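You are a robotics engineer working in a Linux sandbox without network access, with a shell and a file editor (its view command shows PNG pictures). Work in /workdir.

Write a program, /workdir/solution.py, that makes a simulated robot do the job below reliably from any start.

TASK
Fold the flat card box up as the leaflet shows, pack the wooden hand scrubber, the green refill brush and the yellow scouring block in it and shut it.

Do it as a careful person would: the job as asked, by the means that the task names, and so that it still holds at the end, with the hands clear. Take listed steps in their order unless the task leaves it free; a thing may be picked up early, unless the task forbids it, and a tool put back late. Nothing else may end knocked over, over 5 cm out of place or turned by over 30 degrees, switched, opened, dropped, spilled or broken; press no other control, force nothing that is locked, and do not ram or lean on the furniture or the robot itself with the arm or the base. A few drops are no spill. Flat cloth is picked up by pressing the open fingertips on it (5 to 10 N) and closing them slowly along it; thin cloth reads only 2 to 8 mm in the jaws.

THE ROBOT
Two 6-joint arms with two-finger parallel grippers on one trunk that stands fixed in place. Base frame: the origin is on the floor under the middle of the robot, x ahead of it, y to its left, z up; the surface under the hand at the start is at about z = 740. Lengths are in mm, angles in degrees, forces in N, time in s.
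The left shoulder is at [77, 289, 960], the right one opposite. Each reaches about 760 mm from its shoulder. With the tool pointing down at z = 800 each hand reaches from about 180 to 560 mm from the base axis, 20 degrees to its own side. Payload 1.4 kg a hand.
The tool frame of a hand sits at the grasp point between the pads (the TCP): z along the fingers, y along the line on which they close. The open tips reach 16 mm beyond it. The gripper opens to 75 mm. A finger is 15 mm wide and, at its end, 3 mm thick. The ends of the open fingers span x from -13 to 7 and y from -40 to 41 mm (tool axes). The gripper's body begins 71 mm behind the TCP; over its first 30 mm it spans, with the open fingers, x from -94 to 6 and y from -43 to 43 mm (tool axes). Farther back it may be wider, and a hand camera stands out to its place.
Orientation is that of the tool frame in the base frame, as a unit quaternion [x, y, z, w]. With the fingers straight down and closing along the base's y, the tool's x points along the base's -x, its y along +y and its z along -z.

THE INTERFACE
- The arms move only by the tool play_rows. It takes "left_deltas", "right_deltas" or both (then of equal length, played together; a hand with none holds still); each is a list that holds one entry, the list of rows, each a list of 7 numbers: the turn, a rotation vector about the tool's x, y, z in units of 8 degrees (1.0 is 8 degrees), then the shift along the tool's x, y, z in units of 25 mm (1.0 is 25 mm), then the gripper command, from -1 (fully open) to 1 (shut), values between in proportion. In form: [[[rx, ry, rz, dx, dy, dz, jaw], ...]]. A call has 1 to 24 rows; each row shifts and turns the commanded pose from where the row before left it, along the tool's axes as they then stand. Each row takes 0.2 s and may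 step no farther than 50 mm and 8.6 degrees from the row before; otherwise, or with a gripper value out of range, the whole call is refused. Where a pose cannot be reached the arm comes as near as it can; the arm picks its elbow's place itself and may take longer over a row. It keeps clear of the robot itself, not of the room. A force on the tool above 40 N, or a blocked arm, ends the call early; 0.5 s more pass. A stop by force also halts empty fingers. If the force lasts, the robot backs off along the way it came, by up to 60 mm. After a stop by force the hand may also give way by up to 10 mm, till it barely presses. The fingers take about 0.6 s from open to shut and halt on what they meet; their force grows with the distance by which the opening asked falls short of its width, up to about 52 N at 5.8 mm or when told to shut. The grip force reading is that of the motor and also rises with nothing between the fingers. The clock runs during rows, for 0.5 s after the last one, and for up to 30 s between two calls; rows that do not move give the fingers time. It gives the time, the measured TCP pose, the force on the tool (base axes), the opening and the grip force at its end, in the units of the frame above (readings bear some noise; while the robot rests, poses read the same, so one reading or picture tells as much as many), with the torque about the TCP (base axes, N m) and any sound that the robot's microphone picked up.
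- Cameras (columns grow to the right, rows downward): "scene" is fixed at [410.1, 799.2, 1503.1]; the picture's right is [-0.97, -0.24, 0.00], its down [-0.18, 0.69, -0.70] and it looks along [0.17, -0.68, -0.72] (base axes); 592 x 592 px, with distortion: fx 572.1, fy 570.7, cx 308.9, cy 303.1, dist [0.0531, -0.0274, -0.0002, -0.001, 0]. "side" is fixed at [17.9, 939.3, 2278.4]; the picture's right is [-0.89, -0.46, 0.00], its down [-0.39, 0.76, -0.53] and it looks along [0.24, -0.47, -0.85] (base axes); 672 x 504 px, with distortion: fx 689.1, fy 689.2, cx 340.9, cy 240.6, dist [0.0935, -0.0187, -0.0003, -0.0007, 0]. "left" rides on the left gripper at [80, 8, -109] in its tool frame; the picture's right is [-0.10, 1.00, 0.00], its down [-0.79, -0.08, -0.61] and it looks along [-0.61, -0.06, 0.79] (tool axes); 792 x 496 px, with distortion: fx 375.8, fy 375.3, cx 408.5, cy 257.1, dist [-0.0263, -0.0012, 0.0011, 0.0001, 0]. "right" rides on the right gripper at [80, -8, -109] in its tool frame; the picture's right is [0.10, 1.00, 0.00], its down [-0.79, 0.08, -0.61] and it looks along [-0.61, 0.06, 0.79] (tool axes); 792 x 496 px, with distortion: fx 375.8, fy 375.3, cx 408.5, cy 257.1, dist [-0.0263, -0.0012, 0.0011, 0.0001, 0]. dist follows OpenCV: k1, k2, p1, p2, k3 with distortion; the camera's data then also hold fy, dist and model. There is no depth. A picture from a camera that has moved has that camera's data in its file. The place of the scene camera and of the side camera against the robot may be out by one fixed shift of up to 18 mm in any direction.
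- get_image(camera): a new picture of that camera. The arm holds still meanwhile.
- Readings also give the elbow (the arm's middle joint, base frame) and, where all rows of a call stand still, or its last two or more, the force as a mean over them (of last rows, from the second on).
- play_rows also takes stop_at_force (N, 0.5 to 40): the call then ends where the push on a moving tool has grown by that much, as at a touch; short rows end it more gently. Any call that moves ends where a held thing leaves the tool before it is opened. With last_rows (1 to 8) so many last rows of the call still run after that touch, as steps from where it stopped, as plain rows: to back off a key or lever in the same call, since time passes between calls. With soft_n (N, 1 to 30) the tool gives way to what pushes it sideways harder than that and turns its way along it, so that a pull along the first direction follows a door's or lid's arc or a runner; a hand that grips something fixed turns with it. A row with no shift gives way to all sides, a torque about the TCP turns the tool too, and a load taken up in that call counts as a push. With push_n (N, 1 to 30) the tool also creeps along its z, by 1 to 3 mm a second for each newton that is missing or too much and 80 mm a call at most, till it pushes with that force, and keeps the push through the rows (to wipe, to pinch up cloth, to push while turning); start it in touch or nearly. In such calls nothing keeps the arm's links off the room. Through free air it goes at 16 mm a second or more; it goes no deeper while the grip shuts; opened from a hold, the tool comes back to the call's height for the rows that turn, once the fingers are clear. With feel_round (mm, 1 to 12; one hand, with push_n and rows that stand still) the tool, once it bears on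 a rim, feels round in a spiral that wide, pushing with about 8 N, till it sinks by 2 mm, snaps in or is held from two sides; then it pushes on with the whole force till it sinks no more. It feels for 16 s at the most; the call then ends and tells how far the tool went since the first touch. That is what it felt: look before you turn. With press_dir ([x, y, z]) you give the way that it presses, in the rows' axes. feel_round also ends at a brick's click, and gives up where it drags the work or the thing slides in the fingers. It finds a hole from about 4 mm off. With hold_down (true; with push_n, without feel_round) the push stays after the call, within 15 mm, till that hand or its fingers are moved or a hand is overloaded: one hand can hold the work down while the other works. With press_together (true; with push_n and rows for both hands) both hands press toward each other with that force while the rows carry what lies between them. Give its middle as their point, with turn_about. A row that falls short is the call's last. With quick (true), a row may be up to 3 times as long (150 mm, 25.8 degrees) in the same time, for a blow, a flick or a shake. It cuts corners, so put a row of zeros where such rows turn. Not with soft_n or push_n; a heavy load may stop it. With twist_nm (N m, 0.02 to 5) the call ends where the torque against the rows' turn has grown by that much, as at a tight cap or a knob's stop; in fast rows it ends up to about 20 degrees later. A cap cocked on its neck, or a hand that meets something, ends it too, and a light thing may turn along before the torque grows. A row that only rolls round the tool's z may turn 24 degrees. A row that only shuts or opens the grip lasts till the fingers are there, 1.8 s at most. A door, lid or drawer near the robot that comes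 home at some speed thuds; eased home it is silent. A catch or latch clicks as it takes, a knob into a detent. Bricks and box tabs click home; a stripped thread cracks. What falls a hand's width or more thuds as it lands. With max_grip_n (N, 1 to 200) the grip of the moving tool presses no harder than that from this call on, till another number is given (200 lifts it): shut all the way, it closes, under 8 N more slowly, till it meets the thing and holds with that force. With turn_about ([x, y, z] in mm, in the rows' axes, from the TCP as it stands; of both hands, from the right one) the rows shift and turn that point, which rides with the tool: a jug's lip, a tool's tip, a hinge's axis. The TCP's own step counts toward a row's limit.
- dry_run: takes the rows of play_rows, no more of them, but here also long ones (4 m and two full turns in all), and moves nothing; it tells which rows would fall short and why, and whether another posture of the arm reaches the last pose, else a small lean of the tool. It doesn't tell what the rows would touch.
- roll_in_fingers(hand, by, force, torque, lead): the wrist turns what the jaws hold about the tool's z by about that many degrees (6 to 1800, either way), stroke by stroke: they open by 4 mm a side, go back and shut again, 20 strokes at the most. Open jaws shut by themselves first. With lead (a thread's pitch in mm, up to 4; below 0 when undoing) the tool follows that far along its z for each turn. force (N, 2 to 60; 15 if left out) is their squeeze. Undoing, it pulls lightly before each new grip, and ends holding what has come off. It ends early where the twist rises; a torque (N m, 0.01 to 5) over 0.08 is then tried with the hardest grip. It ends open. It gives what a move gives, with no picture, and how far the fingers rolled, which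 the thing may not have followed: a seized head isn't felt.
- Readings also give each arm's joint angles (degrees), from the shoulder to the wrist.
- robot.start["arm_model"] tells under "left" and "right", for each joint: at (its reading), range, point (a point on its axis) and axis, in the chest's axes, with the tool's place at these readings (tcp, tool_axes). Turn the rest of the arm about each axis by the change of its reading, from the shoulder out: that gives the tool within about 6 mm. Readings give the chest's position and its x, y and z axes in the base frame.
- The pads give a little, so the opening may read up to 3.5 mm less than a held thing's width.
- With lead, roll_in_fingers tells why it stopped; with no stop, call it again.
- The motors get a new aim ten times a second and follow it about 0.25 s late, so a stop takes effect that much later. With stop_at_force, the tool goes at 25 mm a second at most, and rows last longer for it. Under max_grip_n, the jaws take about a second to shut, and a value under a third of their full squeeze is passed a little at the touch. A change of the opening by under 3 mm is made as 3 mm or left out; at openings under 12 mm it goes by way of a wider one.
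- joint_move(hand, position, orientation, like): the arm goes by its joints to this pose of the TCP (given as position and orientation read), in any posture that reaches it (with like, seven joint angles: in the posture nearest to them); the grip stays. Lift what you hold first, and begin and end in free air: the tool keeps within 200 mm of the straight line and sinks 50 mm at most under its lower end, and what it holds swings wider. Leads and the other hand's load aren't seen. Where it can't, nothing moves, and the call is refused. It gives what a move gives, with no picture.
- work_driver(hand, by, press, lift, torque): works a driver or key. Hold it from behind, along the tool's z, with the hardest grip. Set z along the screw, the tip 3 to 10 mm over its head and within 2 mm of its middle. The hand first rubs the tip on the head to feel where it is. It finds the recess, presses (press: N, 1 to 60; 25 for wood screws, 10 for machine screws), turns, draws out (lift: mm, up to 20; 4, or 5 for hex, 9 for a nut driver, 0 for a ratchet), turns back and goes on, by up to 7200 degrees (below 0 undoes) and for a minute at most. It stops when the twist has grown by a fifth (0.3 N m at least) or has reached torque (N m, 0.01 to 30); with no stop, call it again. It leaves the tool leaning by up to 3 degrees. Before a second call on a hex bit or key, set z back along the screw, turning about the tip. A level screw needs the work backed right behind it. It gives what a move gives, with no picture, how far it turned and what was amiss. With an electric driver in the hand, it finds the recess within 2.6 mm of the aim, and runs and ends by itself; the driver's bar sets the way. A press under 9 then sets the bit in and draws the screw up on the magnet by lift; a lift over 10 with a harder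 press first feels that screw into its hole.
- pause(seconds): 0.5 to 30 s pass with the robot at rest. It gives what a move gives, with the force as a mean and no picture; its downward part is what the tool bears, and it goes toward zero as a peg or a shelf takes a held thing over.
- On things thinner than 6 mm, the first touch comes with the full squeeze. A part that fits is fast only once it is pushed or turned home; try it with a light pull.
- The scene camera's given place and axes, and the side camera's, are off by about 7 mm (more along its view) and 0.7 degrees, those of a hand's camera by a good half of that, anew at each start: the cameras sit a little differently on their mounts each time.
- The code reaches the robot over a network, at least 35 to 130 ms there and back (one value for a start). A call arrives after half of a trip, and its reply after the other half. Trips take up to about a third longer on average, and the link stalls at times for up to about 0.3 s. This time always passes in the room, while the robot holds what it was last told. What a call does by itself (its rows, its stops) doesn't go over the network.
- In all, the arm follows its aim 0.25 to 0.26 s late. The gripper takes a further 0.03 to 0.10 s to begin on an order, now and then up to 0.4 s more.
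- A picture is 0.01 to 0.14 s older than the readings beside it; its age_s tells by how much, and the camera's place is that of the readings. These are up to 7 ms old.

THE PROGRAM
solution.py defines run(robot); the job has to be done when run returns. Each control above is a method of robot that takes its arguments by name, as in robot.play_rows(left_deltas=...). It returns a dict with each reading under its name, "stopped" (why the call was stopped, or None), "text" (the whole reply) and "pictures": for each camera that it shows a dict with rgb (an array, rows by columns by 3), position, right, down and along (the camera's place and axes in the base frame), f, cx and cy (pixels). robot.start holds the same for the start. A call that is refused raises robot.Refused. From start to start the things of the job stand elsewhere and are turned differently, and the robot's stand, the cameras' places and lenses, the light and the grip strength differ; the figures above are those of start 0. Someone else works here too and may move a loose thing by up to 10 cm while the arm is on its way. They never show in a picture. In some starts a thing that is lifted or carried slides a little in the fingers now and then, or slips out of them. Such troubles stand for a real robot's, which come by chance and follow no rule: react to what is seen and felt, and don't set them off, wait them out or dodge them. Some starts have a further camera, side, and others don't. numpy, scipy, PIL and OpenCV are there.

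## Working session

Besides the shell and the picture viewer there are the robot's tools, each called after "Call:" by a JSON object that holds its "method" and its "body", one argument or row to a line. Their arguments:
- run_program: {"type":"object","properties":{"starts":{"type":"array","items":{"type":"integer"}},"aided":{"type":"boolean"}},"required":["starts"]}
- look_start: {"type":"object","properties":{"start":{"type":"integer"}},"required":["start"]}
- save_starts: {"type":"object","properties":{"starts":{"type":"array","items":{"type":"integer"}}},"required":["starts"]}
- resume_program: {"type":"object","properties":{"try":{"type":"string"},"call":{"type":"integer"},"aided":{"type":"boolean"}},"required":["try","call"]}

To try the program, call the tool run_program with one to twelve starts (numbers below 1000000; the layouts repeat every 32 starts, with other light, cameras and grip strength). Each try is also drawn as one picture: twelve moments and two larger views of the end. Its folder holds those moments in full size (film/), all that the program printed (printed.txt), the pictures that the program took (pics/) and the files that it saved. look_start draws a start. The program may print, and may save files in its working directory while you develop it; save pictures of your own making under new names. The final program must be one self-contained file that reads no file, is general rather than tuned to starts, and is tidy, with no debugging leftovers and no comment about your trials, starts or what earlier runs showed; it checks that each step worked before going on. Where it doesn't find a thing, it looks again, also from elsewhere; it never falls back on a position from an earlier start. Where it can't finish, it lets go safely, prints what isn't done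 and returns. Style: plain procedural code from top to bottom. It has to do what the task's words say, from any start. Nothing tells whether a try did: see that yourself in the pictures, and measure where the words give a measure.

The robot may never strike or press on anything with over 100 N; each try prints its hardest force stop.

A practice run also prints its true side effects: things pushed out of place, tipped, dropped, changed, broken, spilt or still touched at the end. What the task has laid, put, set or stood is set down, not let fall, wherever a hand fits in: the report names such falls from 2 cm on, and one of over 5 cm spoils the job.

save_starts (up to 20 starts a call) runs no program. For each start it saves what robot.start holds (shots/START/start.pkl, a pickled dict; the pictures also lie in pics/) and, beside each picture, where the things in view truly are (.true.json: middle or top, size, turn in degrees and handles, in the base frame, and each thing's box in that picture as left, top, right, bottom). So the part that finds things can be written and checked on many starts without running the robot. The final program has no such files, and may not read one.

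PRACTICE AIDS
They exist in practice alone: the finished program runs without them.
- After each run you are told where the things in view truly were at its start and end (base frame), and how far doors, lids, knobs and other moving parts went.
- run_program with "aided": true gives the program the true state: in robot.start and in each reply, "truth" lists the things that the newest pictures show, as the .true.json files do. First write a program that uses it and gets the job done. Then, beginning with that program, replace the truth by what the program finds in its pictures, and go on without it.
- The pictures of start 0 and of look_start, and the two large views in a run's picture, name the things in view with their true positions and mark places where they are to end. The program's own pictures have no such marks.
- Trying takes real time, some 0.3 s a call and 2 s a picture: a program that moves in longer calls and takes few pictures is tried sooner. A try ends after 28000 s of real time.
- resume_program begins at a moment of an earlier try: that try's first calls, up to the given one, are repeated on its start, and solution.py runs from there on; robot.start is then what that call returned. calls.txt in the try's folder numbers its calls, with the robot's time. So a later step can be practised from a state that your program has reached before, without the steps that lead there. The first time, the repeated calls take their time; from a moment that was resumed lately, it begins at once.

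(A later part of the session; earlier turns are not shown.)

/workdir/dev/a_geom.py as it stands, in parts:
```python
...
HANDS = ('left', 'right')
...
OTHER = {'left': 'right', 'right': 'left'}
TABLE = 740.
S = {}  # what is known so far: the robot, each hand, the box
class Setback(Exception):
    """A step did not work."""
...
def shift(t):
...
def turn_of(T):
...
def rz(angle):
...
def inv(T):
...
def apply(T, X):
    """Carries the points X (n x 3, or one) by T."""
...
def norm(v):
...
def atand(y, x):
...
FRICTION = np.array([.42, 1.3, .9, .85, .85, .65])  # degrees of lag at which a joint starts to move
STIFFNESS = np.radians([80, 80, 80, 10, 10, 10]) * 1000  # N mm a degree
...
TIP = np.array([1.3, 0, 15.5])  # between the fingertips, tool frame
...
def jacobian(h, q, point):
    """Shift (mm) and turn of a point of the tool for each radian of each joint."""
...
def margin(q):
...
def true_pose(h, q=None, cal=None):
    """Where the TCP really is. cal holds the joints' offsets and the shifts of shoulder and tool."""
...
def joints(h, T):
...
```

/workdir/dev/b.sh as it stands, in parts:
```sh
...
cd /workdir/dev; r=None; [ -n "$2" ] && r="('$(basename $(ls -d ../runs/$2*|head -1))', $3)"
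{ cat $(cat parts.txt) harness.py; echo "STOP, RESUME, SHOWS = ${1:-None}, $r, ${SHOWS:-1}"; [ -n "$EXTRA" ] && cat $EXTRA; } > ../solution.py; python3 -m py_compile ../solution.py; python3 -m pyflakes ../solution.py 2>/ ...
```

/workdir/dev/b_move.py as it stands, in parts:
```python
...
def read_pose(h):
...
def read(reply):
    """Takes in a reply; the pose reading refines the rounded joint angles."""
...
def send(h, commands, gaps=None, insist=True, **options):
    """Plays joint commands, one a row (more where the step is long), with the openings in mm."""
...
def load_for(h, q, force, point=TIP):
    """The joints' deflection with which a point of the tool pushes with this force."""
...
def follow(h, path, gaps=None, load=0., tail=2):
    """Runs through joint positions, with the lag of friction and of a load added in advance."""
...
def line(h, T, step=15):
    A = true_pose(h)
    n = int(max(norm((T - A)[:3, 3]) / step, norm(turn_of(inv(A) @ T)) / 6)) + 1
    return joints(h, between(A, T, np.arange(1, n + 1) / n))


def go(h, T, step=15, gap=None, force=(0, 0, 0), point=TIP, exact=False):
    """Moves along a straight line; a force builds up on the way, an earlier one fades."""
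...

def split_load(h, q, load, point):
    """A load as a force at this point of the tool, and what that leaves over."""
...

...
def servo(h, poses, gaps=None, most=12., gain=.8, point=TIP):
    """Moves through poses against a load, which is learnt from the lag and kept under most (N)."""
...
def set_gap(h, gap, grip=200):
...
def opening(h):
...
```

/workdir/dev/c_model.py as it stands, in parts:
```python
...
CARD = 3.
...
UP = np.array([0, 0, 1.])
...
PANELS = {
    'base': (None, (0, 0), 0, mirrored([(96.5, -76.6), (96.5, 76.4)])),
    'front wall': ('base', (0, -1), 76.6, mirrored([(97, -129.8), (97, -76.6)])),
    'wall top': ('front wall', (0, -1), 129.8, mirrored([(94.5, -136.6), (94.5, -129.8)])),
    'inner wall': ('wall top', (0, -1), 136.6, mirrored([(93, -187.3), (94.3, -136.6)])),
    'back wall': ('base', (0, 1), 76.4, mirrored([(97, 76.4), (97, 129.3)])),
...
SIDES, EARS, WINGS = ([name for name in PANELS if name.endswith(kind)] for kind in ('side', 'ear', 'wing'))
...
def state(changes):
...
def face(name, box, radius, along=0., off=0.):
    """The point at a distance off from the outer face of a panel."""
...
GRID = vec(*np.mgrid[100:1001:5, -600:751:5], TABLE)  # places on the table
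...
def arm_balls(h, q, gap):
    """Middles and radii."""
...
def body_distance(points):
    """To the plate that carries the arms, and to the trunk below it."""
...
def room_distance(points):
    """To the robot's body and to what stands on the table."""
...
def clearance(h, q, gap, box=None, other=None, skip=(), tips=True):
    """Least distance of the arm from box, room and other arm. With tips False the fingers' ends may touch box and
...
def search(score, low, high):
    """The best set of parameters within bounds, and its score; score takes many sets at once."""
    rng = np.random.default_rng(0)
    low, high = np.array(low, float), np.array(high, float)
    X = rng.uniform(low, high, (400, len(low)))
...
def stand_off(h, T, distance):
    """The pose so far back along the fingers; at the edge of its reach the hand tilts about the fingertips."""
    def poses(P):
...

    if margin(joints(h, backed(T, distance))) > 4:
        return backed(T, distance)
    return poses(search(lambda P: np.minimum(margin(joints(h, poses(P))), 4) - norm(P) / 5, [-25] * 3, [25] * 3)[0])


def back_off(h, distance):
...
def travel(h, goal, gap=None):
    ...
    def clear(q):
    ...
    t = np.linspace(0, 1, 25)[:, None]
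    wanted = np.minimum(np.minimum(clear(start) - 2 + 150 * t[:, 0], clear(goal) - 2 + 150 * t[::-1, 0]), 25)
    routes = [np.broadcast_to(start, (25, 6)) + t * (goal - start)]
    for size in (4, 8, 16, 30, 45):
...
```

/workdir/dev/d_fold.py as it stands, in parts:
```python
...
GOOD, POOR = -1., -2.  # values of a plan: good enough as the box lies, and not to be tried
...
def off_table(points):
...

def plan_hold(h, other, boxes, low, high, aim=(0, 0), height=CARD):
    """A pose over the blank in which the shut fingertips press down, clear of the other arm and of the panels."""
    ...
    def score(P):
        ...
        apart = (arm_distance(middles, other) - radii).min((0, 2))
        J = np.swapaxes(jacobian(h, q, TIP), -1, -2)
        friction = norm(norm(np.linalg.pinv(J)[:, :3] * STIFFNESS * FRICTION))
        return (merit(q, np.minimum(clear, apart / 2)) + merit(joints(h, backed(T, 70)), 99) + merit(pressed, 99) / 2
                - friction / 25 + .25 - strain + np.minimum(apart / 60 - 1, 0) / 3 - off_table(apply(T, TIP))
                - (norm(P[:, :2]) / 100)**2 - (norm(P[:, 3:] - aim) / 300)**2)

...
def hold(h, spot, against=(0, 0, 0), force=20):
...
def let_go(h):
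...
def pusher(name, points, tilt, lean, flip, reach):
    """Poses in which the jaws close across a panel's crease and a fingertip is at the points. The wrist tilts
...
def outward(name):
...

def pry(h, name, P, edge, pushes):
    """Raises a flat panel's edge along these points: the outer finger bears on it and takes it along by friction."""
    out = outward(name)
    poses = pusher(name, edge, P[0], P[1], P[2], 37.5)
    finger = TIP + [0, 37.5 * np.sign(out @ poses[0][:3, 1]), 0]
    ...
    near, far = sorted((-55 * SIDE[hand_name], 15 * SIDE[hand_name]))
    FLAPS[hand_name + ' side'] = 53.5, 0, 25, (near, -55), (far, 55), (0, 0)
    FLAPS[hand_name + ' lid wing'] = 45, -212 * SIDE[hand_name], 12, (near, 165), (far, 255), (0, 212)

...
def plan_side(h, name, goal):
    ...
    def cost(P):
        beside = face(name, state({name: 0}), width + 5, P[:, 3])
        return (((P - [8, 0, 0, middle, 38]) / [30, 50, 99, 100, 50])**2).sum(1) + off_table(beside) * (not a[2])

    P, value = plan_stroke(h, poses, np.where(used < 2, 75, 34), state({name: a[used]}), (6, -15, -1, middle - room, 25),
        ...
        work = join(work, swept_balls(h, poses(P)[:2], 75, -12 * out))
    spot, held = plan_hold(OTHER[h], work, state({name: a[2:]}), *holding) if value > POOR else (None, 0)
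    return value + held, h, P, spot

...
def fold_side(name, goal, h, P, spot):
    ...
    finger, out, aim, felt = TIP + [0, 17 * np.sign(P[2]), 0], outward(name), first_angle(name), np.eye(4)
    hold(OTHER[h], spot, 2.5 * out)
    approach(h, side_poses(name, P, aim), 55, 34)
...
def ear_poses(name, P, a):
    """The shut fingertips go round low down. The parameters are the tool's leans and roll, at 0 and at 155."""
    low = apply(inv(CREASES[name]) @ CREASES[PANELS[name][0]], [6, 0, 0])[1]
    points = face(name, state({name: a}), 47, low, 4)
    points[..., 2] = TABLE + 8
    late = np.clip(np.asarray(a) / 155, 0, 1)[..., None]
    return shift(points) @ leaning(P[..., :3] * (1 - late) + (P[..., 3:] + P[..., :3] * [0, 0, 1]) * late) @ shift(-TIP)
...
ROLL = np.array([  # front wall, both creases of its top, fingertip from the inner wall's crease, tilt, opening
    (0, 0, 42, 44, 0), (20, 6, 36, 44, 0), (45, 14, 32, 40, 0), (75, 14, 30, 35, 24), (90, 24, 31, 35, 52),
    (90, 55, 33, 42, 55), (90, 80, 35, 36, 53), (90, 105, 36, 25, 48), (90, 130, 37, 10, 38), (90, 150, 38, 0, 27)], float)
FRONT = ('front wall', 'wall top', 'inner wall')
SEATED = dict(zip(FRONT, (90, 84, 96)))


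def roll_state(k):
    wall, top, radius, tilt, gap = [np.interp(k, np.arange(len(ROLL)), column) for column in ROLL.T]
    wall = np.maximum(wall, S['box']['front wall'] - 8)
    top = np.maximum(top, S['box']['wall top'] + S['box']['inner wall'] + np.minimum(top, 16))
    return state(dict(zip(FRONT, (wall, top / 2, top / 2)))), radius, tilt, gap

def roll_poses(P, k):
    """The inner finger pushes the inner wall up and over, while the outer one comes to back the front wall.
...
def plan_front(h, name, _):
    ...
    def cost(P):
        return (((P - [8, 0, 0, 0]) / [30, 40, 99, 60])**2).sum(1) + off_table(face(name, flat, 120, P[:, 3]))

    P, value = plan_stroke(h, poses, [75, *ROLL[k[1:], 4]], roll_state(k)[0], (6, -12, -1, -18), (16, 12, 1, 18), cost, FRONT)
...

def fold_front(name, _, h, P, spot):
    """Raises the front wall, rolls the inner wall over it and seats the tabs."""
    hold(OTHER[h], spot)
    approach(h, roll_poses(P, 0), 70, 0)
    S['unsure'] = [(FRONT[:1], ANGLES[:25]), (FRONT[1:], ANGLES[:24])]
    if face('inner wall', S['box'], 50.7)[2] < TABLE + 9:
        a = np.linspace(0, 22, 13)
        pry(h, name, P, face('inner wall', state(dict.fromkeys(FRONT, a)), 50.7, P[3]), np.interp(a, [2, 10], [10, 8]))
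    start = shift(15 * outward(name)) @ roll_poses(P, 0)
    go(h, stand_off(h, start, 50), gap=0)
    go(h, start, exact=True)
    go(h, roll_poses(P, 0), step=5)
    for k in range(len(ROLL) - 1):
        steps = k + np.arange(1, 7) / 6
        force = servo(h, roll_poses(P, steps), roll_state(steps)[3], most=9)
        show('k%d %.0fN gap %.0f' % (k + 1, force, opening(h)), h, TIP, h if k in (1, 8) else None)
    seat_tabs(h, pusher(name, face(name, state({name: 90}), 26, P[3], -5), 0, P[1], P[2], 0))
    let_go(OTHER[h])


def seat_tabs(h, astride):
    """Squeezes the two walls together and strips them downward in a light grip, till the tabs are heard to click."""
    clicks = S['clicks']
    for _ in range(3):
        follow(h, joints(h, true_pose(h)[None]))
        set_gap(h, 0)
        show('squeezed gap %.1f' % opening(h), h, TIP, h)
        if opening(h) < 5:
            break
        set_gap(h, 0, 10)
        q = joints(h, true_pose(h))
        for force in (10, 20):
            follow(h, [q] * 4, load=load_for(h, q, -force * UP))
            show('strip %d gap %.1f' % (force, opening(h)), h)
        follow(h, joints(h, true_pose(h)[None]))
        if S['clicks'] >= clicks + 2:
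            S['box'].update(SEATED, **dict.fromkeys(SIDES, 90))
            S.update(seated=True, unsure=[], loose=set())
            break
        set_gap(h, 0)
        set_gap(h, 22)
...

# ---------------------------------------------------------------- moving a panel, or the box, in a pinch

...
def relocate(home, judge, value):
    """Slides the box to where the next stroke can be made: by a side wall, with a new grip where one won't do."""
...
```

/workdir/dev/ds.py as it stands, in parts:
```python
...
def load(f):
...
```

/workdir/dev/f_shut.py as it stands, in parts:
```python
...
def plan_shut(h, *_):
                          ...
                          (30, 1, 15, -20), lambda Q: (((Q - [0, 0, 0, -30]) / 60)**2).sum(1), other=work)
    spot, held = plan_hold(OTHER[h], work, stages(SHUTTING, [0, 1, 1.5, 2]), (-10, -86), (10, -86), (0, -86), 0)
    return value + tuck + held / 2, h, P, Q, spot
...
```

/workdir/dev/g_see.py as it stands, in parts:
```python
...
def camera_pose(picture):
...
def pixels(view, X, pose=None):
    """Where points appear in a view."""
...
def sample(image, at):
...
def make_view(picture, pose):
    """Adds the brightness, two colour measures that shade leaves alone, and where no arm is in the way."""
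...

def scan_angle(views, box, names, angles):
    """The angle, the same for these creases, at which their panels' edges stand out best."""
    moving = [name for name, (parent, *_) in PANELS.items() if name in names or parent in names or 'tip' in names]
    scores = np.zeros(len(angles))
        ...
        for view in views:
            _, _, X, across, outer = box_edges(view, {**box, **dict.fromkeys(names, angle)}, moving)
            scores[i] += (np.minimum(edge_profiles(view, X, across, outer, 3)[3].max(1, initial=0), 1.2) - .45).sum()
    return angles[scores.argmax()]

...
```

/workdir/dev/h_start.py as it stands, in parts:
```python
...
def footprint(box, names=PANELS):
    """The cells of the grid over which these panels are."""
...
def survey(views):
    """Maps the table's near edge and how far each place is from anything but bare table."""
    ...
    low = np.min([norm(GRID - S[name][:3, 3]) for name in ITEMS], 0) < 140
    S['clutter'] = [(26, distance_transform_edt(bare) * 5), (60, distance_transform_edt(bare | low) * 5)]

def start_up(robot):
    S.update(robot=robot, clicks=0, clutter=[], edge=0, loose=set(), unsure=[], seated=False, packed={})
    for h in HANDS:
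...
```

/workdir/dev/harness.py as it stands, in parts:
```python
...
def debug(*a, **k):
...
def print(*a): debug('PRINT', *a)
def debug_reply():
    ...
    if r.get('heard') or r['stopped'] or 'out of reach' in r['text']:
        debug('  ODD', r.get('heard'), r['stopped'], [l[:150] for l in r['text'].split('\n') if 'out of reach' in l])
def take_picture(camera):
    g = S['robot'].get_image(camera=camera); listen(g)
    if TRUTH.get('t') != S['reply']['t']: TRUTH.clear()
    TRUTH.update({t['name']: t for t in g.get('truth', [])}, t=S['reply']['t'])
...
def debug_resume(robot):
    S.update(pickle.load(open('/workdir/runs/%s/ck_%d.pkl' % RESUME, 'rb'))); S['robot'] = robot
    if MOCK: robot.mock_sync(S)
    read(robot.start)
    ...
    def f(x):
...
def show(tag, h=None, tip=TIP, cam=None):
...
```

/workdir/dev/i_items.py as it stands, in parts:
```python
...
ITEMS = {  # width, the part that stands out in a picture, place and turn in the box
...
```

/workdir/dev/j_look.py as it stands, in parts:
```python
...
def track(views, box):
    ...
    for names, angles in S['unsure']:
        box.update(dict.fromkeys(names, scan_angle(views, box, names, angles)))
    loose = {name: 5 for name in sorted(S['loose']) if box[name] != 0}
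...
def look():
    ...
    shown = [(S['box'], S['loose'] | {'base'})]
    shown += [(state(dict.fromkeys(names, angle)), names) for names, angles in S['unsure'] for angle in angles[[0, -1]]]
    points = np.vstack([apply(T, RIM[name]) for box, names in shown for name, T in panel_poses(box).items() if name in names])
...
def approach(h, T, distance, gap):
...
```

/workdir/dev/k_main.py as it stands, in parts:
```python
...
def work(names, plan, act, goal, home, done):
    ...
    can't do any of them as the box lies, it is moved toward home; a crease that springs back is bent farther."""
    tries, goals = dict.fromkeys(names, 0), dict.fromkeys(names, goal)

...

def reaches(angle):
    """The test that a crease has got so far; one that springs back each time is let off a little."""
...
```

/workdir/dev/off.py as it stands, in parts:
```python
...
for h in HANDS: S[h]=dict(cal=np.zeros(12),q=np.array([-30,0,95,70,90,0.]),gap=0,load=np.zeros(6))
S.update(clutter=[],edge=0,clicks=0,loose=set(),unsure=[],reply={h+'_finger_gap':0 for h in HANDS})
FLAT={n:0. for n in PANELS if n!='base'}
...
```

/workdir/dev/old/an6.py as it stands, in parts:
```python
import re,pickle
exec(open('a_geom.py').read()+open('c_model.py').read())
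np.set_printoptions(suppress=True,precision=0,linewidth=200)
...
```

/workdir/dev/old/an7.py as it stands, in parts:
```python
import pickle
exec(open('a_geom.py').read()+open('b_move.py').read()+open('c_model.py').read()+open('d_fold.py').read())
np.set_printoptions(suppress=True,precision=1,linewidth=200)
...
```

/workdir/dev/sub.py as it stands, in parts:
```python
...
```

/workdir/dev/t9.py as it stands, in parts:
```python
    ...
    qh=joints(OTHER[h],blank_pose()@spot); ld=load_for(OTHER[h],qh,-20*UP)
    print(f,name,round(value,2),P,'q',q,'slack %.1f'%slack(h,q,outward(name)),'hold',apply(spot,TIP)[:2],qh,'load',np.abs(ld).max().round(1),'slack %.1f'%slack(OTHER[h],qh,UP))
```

```bash
cd /workdir/dev; cp -r /workdir/dev /workdir/dev_bak_057; cat > ed.py <<'EOF'
from sub import *
sub('b_move.py', '''    n = int(max(norm((T - A)[:3, 3]) / step, norm(turn_of(inv(A) @ T)) / 6)) + 1
''', '''    swing = np.abs(joints(h, T) - joints(h, A))
    n = int(max(norm((T - A)[:3, 3]) / step, norm(turn_of(inv(A) @ T)) / 6, *swing[:4] / 3)) + 1
''', '''def split_load(''', '''def slack(h, q):
    """The force at the fingertips that each joint's friction stands for."""
    return np.linalg.pinv(np.swapaxes(jacobian(h, q, TIP), -1, -2))[..., :3, :] * STIFFNESS * FRICTION


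def split_load(''')
sub('c_model.py', '''    if margin(joints(h, backed(T, distance))) > 4:
        return backed(T, distance)
    return poses(search(lambda P: np.minimum(margin(joints(h, poses(P))), 4) - norm(P) / 5, [-25] * 3, [25] * 3)[0])
''', '''    def spare(P):
        q = joints(h, poses(P))
        middles, radii = arm_balls(h, q, 0)
        return np.minimum(margin(q) - 4, 0) + np.minimum((body_distance(middles) - radii).min(-1), 0) / 3

    if spare(np.zeros(3)) == 0:
        return backed(T, distance)
    return poses(search(lambda P: spare(P) - norm(P) / 5, [-25] * 3, [25] * 3)[0])
''', '''    wanted = np.minimum(np.minimum(clear(start) - 2 + 150 * t[:, 0], clear(goal) - 2 + 150 * t[::-1, 0]), 25)
''', '''    rise = min(norm(middles - arm_balls(h, start, 75)[0]).max() / 3, 150) * t[:, 0]
    wanted = np.minimum(np.minimum(clear(start) + rise, clear(goal) + rise[::-1]) - 2, 25)
''', '''    rng = np.random.default_rng(0)
    low, high''', '''    rng = np.random.default_rng(S['attempt'])
    low, high''')
sub('d_fold.py',
'''aim=(0, 0), height=CARD):''', '''aim=(0, 0), leeway=(300, 300), height=CARD):''',
'''        J = np.swapaxes(jacobian(h, q, TIP), -1, -2)
        friction = norm(norm(np.linalg.pinv(J)[:, :3] * STIFFNESS * FRICTION))
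''', '',
'- friction / 25 +', '- norm(norm(slack(h, q))) / 25 +',
'(norm(P[:, 3:] - aim) / 300)**2', 'norm((P[:, 3:] - aim) / leeway)**2',
'''def pry(h, name, P, edge, pushes):
    """Raises a flat panel's edge along these points: the outer finger bears on it and takes it along by friction."""
    out = outward(name)
''', '''def prying_cost(h, name, P, edge):
    """The table must be there to start from, and the push must not be lost in the joints' friction."""
    q = joints(h, pusher(name, edge, P[..., 0], P[..., 1], P[..., 2], 37.5))
    return off_table(edge + 8 * outward(name)) + np.maximum(norm(outward(name) @ slack(h, q)) - 9, 0) / 12


def more_push():
    """Each new attempt pries harder, till the third."""
    return 1.5 * (S['attempt'] % 3)


def pry(h, name, P, edge, pushes):
    """Raises a flat panel's edge along these points: the outer finger bears on it and takes it along by friction."""
    out, pushes = outward(name), pushes + more_push()
''',
'''(near, -55), (far, 55), (0, 0)''', '''(near, -55), (far, 55)''',
'''(near, 165), (far, 255), (0, 212)''', '''(near, 165), (far, 255)''',
'''        beside = face(name, state({name: 0}), width + 5, P[:, 3])
        return (((P - [8, 0, 0, middle, 38]) / [30, 50, 99, 100, 50])**2).sum(1) + off_table(beside) * (not a[2])
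''', '''        prying = prying_cost(h, name, P, face(name, state({name: 0}), width, P[:, 3]))
        return (((P - [8, 0, 0, middle, 38]) / [30, 50, 99, 100, 50])**2).sum(1) + prying * (not a[2])
''',
'''    spot, held = plan_hold(OTHER[h], work, state({name: a[2:]}), *holding) if value > POOR else (None, 0)
''', '''    aim, leeway = (0, P[3] * PANELS[name][1][0]), (300, 300 if a[2] else 100)
    spot, held = plan_hold(OTHER[h], work, state({name: a[2:]}), *holding, aim, leeway) if value > POOR else (None, 0)
''',
'''hold(OTHER[h], spot, 2.5 * out)''', '''hold(OTHER[h], spot, (3 + more_push()) * out)''',
'''    """The shut fingertips go round low down. The parameters are the tool's leans and roll, at 0 and at 155."""''',
'''    """The shut fingertips go round low down, but lift the ear over the slots in the base. The parameters are the
    tool's leans and roll, at 0 and at 155."""''',
'''    points[..., 2] = TABLE + 8
''', '''    points[..., 2] = TABLE + np.interp(a, [45, 95, 115, 150], [8.5, 20, 21, 12])
''',
'''(75, 14, 30, 35, 24), (90, 24, 31, 35, 52),
    (90, 55, 33, 42, 55), (90, 80, 35, 36, 53),''', '''(75, 14, 30, 35, 36), (90, 24, 31, 35, 66),
    (90, 55, 33, 42, 72), (90, 80, 35, 36, 62),''',
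'''def roll_state(k):
    wall, top, radius, tilt, gap = [np.interp(k, np.arange(len(ROLL)), column) for column in ROLL.T]
    wall = np.maximum(wall, S['box']['front wall'] - 8)
    top = np.maximum(top, S['box']['wall top'] + S['box']['inner wall'] + np.minimum(top, 16))
''', '''def rolled():
    return S['box']['wall top'] + S['box']['inner wall']


def roll_state(k):
    wall, top, radius, tilt, gap = [np.interp(k, np.arange(len(ROLL)), column) for column in ROLL.T]
    if rolled() < 70:
        wall = np.maximum(wall, S['box']['front wall'] - 8)
        top = np.maximum(top, np.minimum(rolled() + np.minimum(top, 16), 80))
''',
'''        return (((P - [8, 0, 0, 0]) / [30, 40, 99, 60])**2).sum(1) + off_table(face(name, flat, 120, P[:, 3]))
''', '''        return (((P - [8, 0, 0, 0]) / [30, 40, 99, 60])**2).sum(1) + prying_cost(h, name, P, face(name, flat, 110.7, P[:, 3]))
''')
cut('d_fold.py', 'def fold_front(', '# ---------------------------------------------------------------- moving a panel', '''def fold_front(name, _, h, P, spot):
    """Raises the front wall, rolls the inner wall over it and seats the tabs. A wall that has sprung back half rolled
    is stood up again by the outer finger."""
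    out, begin = outward(name), 0 if rolled() < 70 else 6
    start = shift((38 if begin else 15) * out) @ roll_poses(P, begin)
    hold(OTHER[h], spot, (1 + more_push()) * out)
    approach(h, start, 70, ROLL[begin, 4])
    S['unsure'] = [(FRONT, FRONT_STATES)]
    if face('inner wall', S['box'], 50.7)[2] < TABLE + 9 and not begin:
        a = np.linspace(0, 22, 13)
        pry(h, name, P, face('inner wall', state(dict.fromkeys(FRONT, a)), 50.7, P[3]), np.interp(a, [2, 10], [10, 8]))
        go(h, stand_off(h, start, 50), gap=0)
    go(h, start, exact=True)
    go(h, roll_poses(P, begin), step=5)
    for k in range(begin, len(ROLL) - 1):
        steps = k + np.arange(1, 7) / 6
        force = servo(h, roll_poses(P, steps), roll_state(steps)[3], most=9)
        show('k%d %.0fN gap %.0f' % (k + 1, force, opening(h)), h, TIP, h if k in (1, 4, 8) else None)
    seat_tabs(h, *pusher(name, face(name, state({name: 90}), np.array([9, 27]), P[3], -5), 0, P[1], P[2], 0))
    let_go(OTHER[h])


def unload(h):
    follow(h, joints(h, true_pose(h)[None]))


def seat_tabs(h, low, high):
    """Works the fingers down astride the two walls and squeezes them together at the foot; then strips them
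    downward in a light grip, till the tabs are heard to click."""
    clicks, foot = S['clicks'], joints(h, low)
    for _ in range(3):
        for gap in (27, 22, 26, 20, 26, 20):
            above = (true_pose(h) - low)[2, 3]
            if above > 0 or opening(h) > 24:
                follow(h, [foot] * 3, [gap], load_for(h, foot, -np.clip(20 - .6 * above, 4, 12) * UP))
                show('down %d' % gap, h)
        unload(h)
        set_gap(h, 0)
        show('squeezed gap %.1f' % opening(h), h, TIP, h)
        if opening(h) < 5:
            break
        if S['clicks'] < clicks + 2:
            set_gap(h, 26)
            go(h, high, step=5, exact=True)
            send(h, [S[h]['command']] * 10, [0], max_grip_n=10)
            q = joints(h, true_pose(h))
            for force in (10, 20):
                follow(h, [q] * 4, load=load_for(h, q, -force * UP))
                show('strip %d gap %.1f' % (force, opening(h)), h, TIP, h if force == 20 else None)
            unload(h)
        if S['clicks'] >= clicks + 2:
            S['box'].update(SEATED, **dict.fromkeys(SIDES, 90))
            S.update(seated=True, unsure=[], loose=set())
            break
        set_gap(h, 27)
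    set_gap(h, 30)
    back_off(h, 65)


''')
sub('d_fold.py', '''SEATED = dict(zip(FRONT, (90, 84, 96)))
''', '''SEATED = dict(zip(FRONT, (90, 84, 96)))
FRONT_STATES = np.array([(wall, *top) for wall in range(0, 61, 10) for top in (
    (0, 0), (10, 0), (20, 2), (30, 5), (42, 8), (52, 18), (57, 35), (57, 51))] + [(90, 70, 108), (90, 84, 96)])
''', '''    follow(h, joints(h, true_pose(h)[None]))
    set_gap(h, 30)
    back_off(h, 55)''', '''    unload(h)
    set_gap(h, 30)
    back_off(h, 55)''')
sub('f_shut.py', '(0, -86), 0)', '(0, -86), height=0)')
sub('g_see.py', '''def scan_angle(views, box, names, angles):
    """The angle, the same for these creases, at which their panels' edges stand out best."""
''', '''def with_angles(box, names, angles):
    """The state with these creases at one angle, or at one each."""
    return {**box, **dict(zip(names, np.broadcast_to(angles, len(names))))}


def scan_angles(views, box, names, angles):
    """The state, of those with the creases at these angles, in which their panels' edges stand out best."""
''', '''{**box, **dict.fromkeys(names, angle)}, moving)''', '''with_angles(box, names, angle), moving)''',
'return angles[scores.argmax()]', 'return with_angles(box, names, angles[scores.argmax()])')
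sub('j_look.py', '''box.update(dict.fromkeys(names, scan_angle(views, box, names, angles)))''', '''box = scan_angles(views, box, names, angles)''',
'''(state(dict.fromkeys(names, angle)), names)''', '''(with_angles(S['box'], names, angle), names)''')
sub('k_main.py', '''            follow(h, joints(h, true_pose(h)[None]))
            if S[h]['gap'] == 0 and opening(h) > 1:
                set_gap(h, min(opening(h) + 20, 75))
            if clearance(h, S[h]['q'], opening(h)) < 30:
                back_off(h, 60)
''', '''            unload(h)
            if opening(h) > 1:
                set_gap(h, min(opening(h) + 20, 75))
            if apply(true_pose(h), TIP)[2] < TABLE + 110 or clearance(h, S[h]['q'], opening(h)) < 30:
                back_off(h, 70)
''')
cut('k_main.py', '    tries, goals = dict', 'def reaches(', '''    tries, attempts, goals = dict.fromkeys(names, 0), dict.fromkeys(names, 0), dict.fromkeys(names, goal)

    def choose():
        plans = []
        for name in left:
            plans += [(*plan(h, name, goals[name]), name) for h in HANDS]
            if max(plans, key=first)[0] > GOOD:
                break
        return max(plans, key=first)

    for _ in range(2 * len(names) + 8):
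        left = sorted((name for name in names if not done(name, tries[name])), key=attempts.get)
        if not left:
            return
        name, S['attempt'] = left[0], attempts[left[0]]
        try:
            value, *how, name = choose()
            if value < GOOD:
                debug('  in place', name, round(value, 2))
                relocate(home, lambda: choose()[0], value)
                value, *how, name = choose()
            if value < POOR:
                raise Setback(f'the {name} is out of reach')
            debug('==', name, goals[name], *[a for a in how if np.size(a) < 9], round(value, 2))
            S['attempt'] = attempts[name]
            act(name, goals[name], *how)
            tries[name] += 1
            look()
            if goal > 100 and S['box'][name] > 60:
                goals[name] = min(goals[name] + 6, 168)
        except Setback as setback:
            print(setback)
            withdraw()
            look()
        attempts[name] += 1
    if not all(done(name, tries[name]) for name in left):
        raise Setback(f'the {" and the ".join(left)} could not be folded')


''')
sub('h_start.py', 'S.update(robot=robot, clicks=0,', 'S.update(robot=robot, attempt=0, clicks=0,')
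sub('off.py', 'S.update(clutter=[],', 'S.update(attempt=0,clutter=[],')
sub('harness.py', '''if 'out of reach' in l])''', '''if 'out of reach' in l])
        if r['stopped'] and 'held thing' not in r['stopped']:
            import traceback
            debug('     ', [f.name for f in traceback.extract_stack()[-7:-2]], *[(np.delete(r[h + '_joint angles'], 2), r[h + '_wrist_force']) for h in HANDS])''',
"S['robot'] = robot\n", "S['robot'] = robot; S.setdefault('attempt', 0)\n")
EOF
python3 ed.py && sed -i '/^def slack/,+2d' t9.py && sed -i "s/slack(h,q,outward(name))/norm(outward(name)@slack(h,q))/; s/slack(OTHER\[h\],qh,UP)/norm(UP@slack(OTHER[h],qh))/" t9.py && OPENBLAS_NUM_THREADS=1 python3 t9.py; cat maps.py | head -40
```

```text
055_start8/v001 right side -1.64 [ 16.  -15.   -0.8  25.   37.8] q [ 54.1  71.7  46.7  43.5  78.2 101. ] slack 20.8 hold [-15.   3.] [-22.7  41.7 109.7  21.8  61.   20.6] load 11.6 slack 5.1
055_start8/v004 left side -2.08 [  6.  -10.4  -0.1   7.6  25. ] q [-25.4  47.5  92.2  39.2  79.4 107.5] slack 9.2 hold [15.  32.5] [  59.    76.3   51.9    5.4   77.  -101.1] load 22.3 slack 4.8
055_start8/v016 right side -1.13 [16.   1.6 -0.8  7.1 36.3] q [54.6 65.8 53.8 44.9 91.5 90.1] slack 17.5 hold [-14.2  -3.1] [-16.4  46.4 101.1  34.7  65.9  36.2] load 11.3 slack 4.8
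055_start8/v023 left side -0.45 [ 8.   0.   0.5 -0.3 38.1] q [ 7.1 42.2 99.2 34.7 83.2  1.9] slack 1.5 hold [ 15. -25.] [47.8 48.8 92.2 12.9 93.7 74. ] load 11.7 slack 4.3
055_start1/v002 left side -0.59 [ 7.7  0.1  0.4 -0.7 37.1] q [ 20.2  26.2 129.5  16.4  91.2  99.5] slack 7.3 hold [ 13.  -37.8] [31.5 61.8 76.1  7.  60.2 40.4] load 11.1 slack 4.4
055_start12/v001 left side -0.37 [ 8.   0.   0.5 -0.3 38.1] q [  8.1  41.2 102.1  40.2  82.7  -1.3] slack 1.6 hold [15.  -8.8] [43.7 48.5 99.7  7.1 74.4 93.7] load 11.6 slack 4.8
055_start12/v005 right side -0.39 [ 7.9 -0.1 -0.1  0.3 38. ] q [40.5 48.7 87.  37.5 85.8 45.6] slack 7.3 hold [-15.  -10.7] [ 11.7  31.8 134.3   2.   71.4  95.2] load 11.3 slack 7.1
055_start9/v001 left side -0.45 [ 8.   0.   0.5 -0.3 38.1] q [ -6.2  36.6 110.9  34.6  81.8  -1.3] slack 1.8 hold [14.2 -4.5] [ 48.2  60.3  74.6  24.   77.  105. ] load 11.2 slack 4.1
055_start9/v005 right side -0.45 [10.8  4.9 -0.3 -6.4 38.1] q [44.5 59.3 66.2 46.6 84.7 45.9] slack 9.0 hold [-15.    7.7] [ -1.2  46.4 102.   41.2  66.2  35.1] load 11.0 slack 4.8
exec(open('/workdir/dev/off.py').read())
import itertools,builtins
print=lambda *a,**k:None
F={n:0. for n in PANELS if n!='base'}
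SID={'left side':88,'right side':88,**{n:-15 for n in PANELS if 'ear' in n}}
def val(plan,name,st,hands=HANDS):
    S['box']=dict(F,tip=0,**st); return max((plan(h,name)[0],h[0]) for h in hands)
def out(*a): builtins.print(*a,flush=True)
if sys.argv[1]=='A':
  for yaw in (-120,-105,-90,-75,-60):
    for x in (350,400,450):
      o=''
      for y in (100,180,260):
        p=dict(x=x,y=y,yaw=yaw)
        r=[val(plan_side,h+' side',p) for h in HANDS]+[val(plan_ear,h+' '+e+' ear',dict(SID,**p)) for h in HANDS for e in ('front','back')]
        o+=' | '+' '.join('%3.0f%s'%(-10*max(v,-9.9),h) for v,h in r)
      out(yaw,x,o)
else:
  for yaw in (-45,-30,-15,0,15,30):
    for x in (350,400,450):
      out('front',yaw,x,' '.join('%3.0f%s'%(-10*max(v,-9.9),h) for y in (60,130,200,270) for v,h in [val(plan_front,'front wall',dict(TRAY,x=x,y=y,yaw=yaw,**dict.fromkeys(FRONT,0)))]))
  for yaw in (-110,-90,-70):
    for x in (260,300,340,380):
      o=''
      for y in (60,130,200,270):
        S['box']=dict(F,**TRAY); S['box'].update(x=x,y=y,yaw=yaw,tip=34,**{'back wall':34})
        o+=' | '+' '.join('%3.0f%s'%(-10*max(v,-9.9),h) for s in HANDS for v,h in [max((plan_side(g,s+' lid wing')[0],g[0]) for g in HANDS)])
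      out('wing',yaw,x,o)
  for yaw in (-30,-15,0,15):
    for x in (350,390,430):
      o=''
      for y in (60,130,200):
        p=dict(TRAY,x=x,y=y,yaw=yaw,**{'left lid wing':90,'right lid wing':90,'back wall':33})
        a=val(plan_flap,'lid flap',p,['left'])[0]; S['box'].update({'back wall':39,'lid':30,'lid flap':45})
        o+=' | %3.0f %3.0f'%(-10*max(a,-9.9),-10*max(plan_shut('left')[0],-9.9))
      out('flap/shut',yaw,x,o)
```

```bash
cd /workdir/dev; cat > t9.py <<'EOF'
import pickle,glob,json,numpy as np
for s in (9,0,8,10,12,1):
    T=json.load(open(glob.glob('/workdir/shots/%d/pics/*scene*.true.json'%s)[0]))
    T=T if isinstance(T,list) else T[list(T)[-1]]
    last={t['name']:np.array(t.get('centre',t.get('top')))[:2] for t in T if 'flat card' not in t['name']}
    if s==9: print({k:v.tolist() for k,v in last.items()})
    for f in sorted(glob.glob('/workdir/runs/055_start%d/v*.pkl'%s)):
        tr=pickle.load(open(f,'rb'))['truth']
        for n,t in tr.items():
            if n in last and isinstance(t,dict):
                p=np.array(t.get('centre',t.get('top')))[:2]
                if np.linalg.norm(p-last[n])>8: print(s,f[-8:],tr['t'],n,last[n],p); last[n]=p
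EOF
python3 t9.py; grep spot ../runs/055_start9/log.txt
```

```text
{'wooden hand scrubber': [485.0, -87.0], 'green refill brush': [400.0, -99.0], 'yellow scouring block': [317.0, -116.0], 'grey order tray': [401.0, -102.0]}
9 v051.pkl 1024.0 green refill brush [400. -99.] [404. -92.]
9 v051.pkl 1024.0 yellow scouring block [ 317. -116.] [ 320. -103.]
9 v058.pkl 1112.8 wooden hand scrubber [485. -87.] [489. -58.]
9 v058.pkl 1112.8 green refill brush [404. -92.] [404. -53.]
9 v058.pkl 1112.8 yellow scouring block [ 320. -103.] [319. -54.]
9 v058.pkl 1112.8 grey order tray [ 401. -102.] [404. -56.]
spot yellow scouring block 0 0
spot yellow scouring block 0.75 [ 323.5 -118.7]
spot yellow scouring block 0.99 [ 320.8 -118.9]
spot green refill brush 0.91 [ 401.9 -103.9]
spot wooden hand scrubber 0.93 [481.8 -93.1]
```

```bash
cd /workdir/dev; cat mock.py; cat cl.py; python3 - <<'EOF'
import json,glob,collections
c=collections.Counter()
for s in range(32):
    names={}
    for f in glob.glob('/workdir/shots/%d/pics/*.true.json'%s):
        T=json.load(open(f)); T=T if isinstance(T,list) else T[list(T)[-1]]
        names.update({t['name']:t for t in T if 'flat card' not in t['name']})
    c.update(names.keys())
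    if s in (9,8): print([{k:v for k,v in t.items() if k in('name','centre','size','turn','yaw')} for t in names.values()])
print(c)
EOF
grep -n "def boxpose" -A8 vlib.py
```

```text
import sys,pickle,os,numpy as np
from scipy.spatial.transform import Rotation as Rot
class Mock:
    class Refused(Exception): pass
    def __init__(s,n,g):
        s.g=g; s.start=pickle.load(open(f'/workdir/shots/{n}/start.pkl','rb')); s.r=dict(s.start); s.n=0; s.rows=0
        from vlib import truth
        s.T=list(truth(n).values()); s.start['truth']=s.T; s.c={}
        for h in g['HANDS']:
            s.c[h]=g['shift'](s.r[h+'_position']); s.c[h][:3,:3]=Rot.from_quat(s.r[h+'_orientation']).as_matrix()
        s.q={h:g['ik'](h,s.c[h]) for h in s.c}
    def play_rows(s,**k):
        g=s.g; s.r=dict(s.r); s.n+=1; s.r['stopped']=None
        for h in s.c:
            for row in k.get(h+'_deltas',[[]])[0]:
                row=np.array(row); s.rows+=1; assert np.linalg.norm(row[3:6])<=2 and np.linalg.norm(row[:3])*8<=8.6 and abs(row[6])<=1
                s.c[h]=s.c[h]@g['shift'](row[3:6]*25)@g['turn'](row[:3]*8); q=g['ik'](h,s.c[h])
                if g['margin'](q)<0.01: print('MOCK: limit',h,q.round())
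                s.q[h]=np.clip(s.q[h],q-g['FRICTION'],q+g['FRICTION']); s.r[h+'_finger_gap']=(1-row[6])*37.5
            T=g['fk'](h,s.q[h])
            s.r[h+'_position']=list(T[:3,3]);s.r[h+'_orientation']=list(Rot.from_matrix(T[:3,:3]).as_quat());s.r[h+'_joint angles']=list(np.insert(s.q[h],2,0))
        return s.r
    def mock_sync(s,S):
        for h in s.c: s.c[h]=s.g['fk'](h,S[h]['command']); s.q[h]=S[h]['q']
        s.start=s.play_rows()
    def joint_move(s,**k): return s.r
    def pause(s,seconds): return s.r
    def get_image(s,camera): return dict(pictures=s.start['pictures'],truth=s.T)
if __name__=='__main__':
    os.makedirs('/tmp/mock',exist_ok=True); os.chdir('/tmp/mock'); os.system('rm -f s*.png'); g={}; exec(open('/workdir/solution.py').read(),g); m=Mock(int(sys.argv[1]),g); g['run'](m); print('calls',m.n,'rows',m.rows)
# cl.py ck.pkl ... : draws the clutter maps
exec(open('/workdir/dev/off.py').read())
ims=[]
for f in sys.argv[1:]:
    S.update(pickle.load(open(f,'rb')))
    a,b=[c[1]>0 for c in S['clutter']]
    im=np.zeros(a.shape+(3,),np.uint8); im[b]=(0,120,200); im[a]=(90,90,90); im[footprint(S['box'])]=(255,255,255); im[GRID[...,0]<S['edge']]//=2
    im=cv2.resize(im[::-1,::-1],None,fx=2,fy=2,interpolation=0); cv2.putText(im,f.split('/')[-2]+' edge %d'%S['edge'],(4,16),0,.55,(0,255,0),1); ims.append(im)
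sheet(ims,3,542)
[{'name': 'wooden hand scrubber', 'centre': [524.0, -156.0, 754.0], 'size': [80.0, 32.0, 20.0], 'yaw': 63.0}, {'name': 'green refill brush', 'centre': [453.0, -110.0, 754.0], 'size': [49.0, 49.0, 20.0], 'yaw': -121.0}, {'name': 'yellow scouring block', 'centre': [378.0, -69.0, 754.0], 'size': [75.0, 45.0, 20.0], 'yaw': 56.0}]
[{'name': 'wooden hand scrubber', 'centre': [485.0, -87.0, 754.0], 'size': [80.0, 32.0, 20.0], 'yaw': 104.0}, {'name': 'green refill brush', 'centre': [400.0, -99.0, 754.0], 'size': [49.0, 49.0, 20.0], 'yaw': -80.0}, {'name': 'yellow scouring block', 'centre': [317.0, -116.0, 754.0], 'size': [75.0, 45.0, 20.0], 'yaw': 97.0}, {'name': 'grey order tray', 'centre': [401.0, -102.0, 746.0], 'size': [125.0, 280.0, 12.0], 'yaw': 100.0}]
Counter({'wooden hand scrubber': 32, 'green refill brush': 32, 'yellow scouring block': 32, 'grey order tray': 21})
8:def boxpose(T):
9-    b=T['flat card box']; c=np.array(b['centre'][:2])
10-    P=[np.array(T['flat card box '+n][k][:2])-c for n in ['front wall','wall top','inner wall','back wall','lid','lid flap'] if 'flat card box '+n in T for k in ('pivot','centre')]
11-    u=np.linalg.svd(np.array(P))[2][0]
12-    y0=np.radians(b['yaw']); ey=np.array([-np.sin(y0),np.cos(y0)])
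13-    if u@ey<0:u=-u
14-    return c[0],c[1],np.arctan2(-u[0],u[1])
15-def proj(p,X):
16-    R=np.array([p['right'],p['down'],p['along']])
```

```bash
cd /workdir/dev; cat > ed.py <<'EOF'
from sub import *
sub('h_start.py', '''    S['clutter'] = [(26, distance_transform_edt(bare) * 5), (60, distance_transform_edt(bare | low) * 5)]''',
'''    S['clutter'] = [(height, np.maximum(distance_transform_edt(free) * 5 - 5, 0)) for height, free in ((26, bare), (60, bare | low))]''')
sub('d_fold.py', '''    """The table must be there to start from, and the push must not be lost in the joints' friction."""
    q = joints(h, pusher(name, edge, P[..., 0], P[..., 1], P[..., 2], 37.5))
    return off_table(edge + 8 * outward(name)) + np.maximum(norm(outward(name) @ slack(h, q)) - 9, 0) / 12
''', '''    """There must be bare table to start from, and the push must not be lost in the joints' friction."""
    q, out = joints(h, pusher(name, edge, P[..., 0], P[..., 1], P[..., 2], 37.5)), outward(name)
    return (off_table(edge + 8 * out) + np.maximum(1.5 - room_distance(edge + 15 * out) / 18, 0)
            + np.maximum(norm(out @ slack(h, q)) - 9, 0) / 12)
''')
EOF
python3 ed.py; cat > mk0.py <<'EOF'
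# synthetic checkpoints 0 for all layouts, from the start pictures and the truth
exec(open('/workdir/dev/off.py').read())
import os
from vlib import truth, boxpose
ims=[]
for n in range(32):
    st=pickle.load(open(f'/workdir/shots/{n}/start.pkl','rb')); T=truth(n)
    S.update(attempt=0,clicks=0,clutter=[],edge=0,loose=set(),unsure=[],seated=False,packed={})
    for h in HANDS: S[h]=dict(cal=np.zeros(12),load=np.zeros(6),gap=75)
    read(st)
    for h in HANDS: S[h].update(command=S[h]['q'],mount=inv(read_pose(h))@camera_pose(st['pictures'][h]))
    x,y,yaw=boxpose(T); S['box']=dict(FLAT,tip=0.,x=x,y=y,yaw=np.degrees(yaw))
    for name in ITEMS: S[name]=shift([*T[name]['centre'][:2],744])@rz(T[name]['yaw'])
    views=[make_view(p,camera_pose(p)) for p in st['pictures'].values()]
    survey(views)
    seen=np.zeros(GRID.shape[:2],bool)
    for v in views[:]:
        if v['rgb'].shape[1]<790: seen|=sample(v['open'],pixels(v,GRID))>.99
    bare=(S['clutter'][0][1]>0); bare=distance_transform_edt(~bare)<=1.01
    near=distance_transform_edt(~footprint(S['box']))*5
    bare|=(distance_transform_edt(seen)<4)&(GRID[...,0]<640)&(np.abs(GRID[...,1])<450); bare|=near<22
    C=np.array([S[k][:3,3] for k in ITEMS]); u=np.linalg.svd(C-C.mean(0))[2][0]
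    t=T.get('grey order tray'); F=shift([*t['centre'][:2],740])@rz(t['yaw']) if t else shift(C.mean(0))@rz(atand(u[1],u[0])+90)
    X=np.abs(apply(inv(F),GRID)); bare&=~((X[...,0]<66)&(X[...,1]<144))
    low=np.min([norm(GRID-S[name][:3,3]) for name in ITEMS],0)<140
    S['clutter']=[(height,np.maximum(distance_transform_edt(free)*5-5,0)) for height,free in ((26,bare),(60,bare|low))]
    os.makedirs(f'/workdir/runs/syn_start{n}',exist_ok=True)
    pickle.dump({k:v for k,v in S.items() if k!='reply'},open(f'/workdir/runs/syn_start{n}/ck_0.pkl','wb'))
    a,b=[c[1]>0 for c in S['clutter']]
    im=np.zeros(a.shape+(3,),np.uint8); im[b]=(0,120,200); im[a]=(90,90,90); im[footprint(S['box'])]=(255,255,255); im[GRID[...,0]<S['edge']]//=2
    im=np.ascontiguousarray(im[::-1,::-1]); cv2.putText(im,'%d e%d'%(n,S['edge']),(4,16),0,.5,(0,255,0),1); ims.append(im)
cv2.imwrite('/tmp/maps.png',np.vstack([np.hstack(ims[i:i+6]+[ims[0]*0]*(6-len(ims[i:i+6]))) for i in range(0,32,6)]))
EOF
OPENBLAS_NUM_THREADS=1 python3 mk0.py
```

```text
(no output)
```

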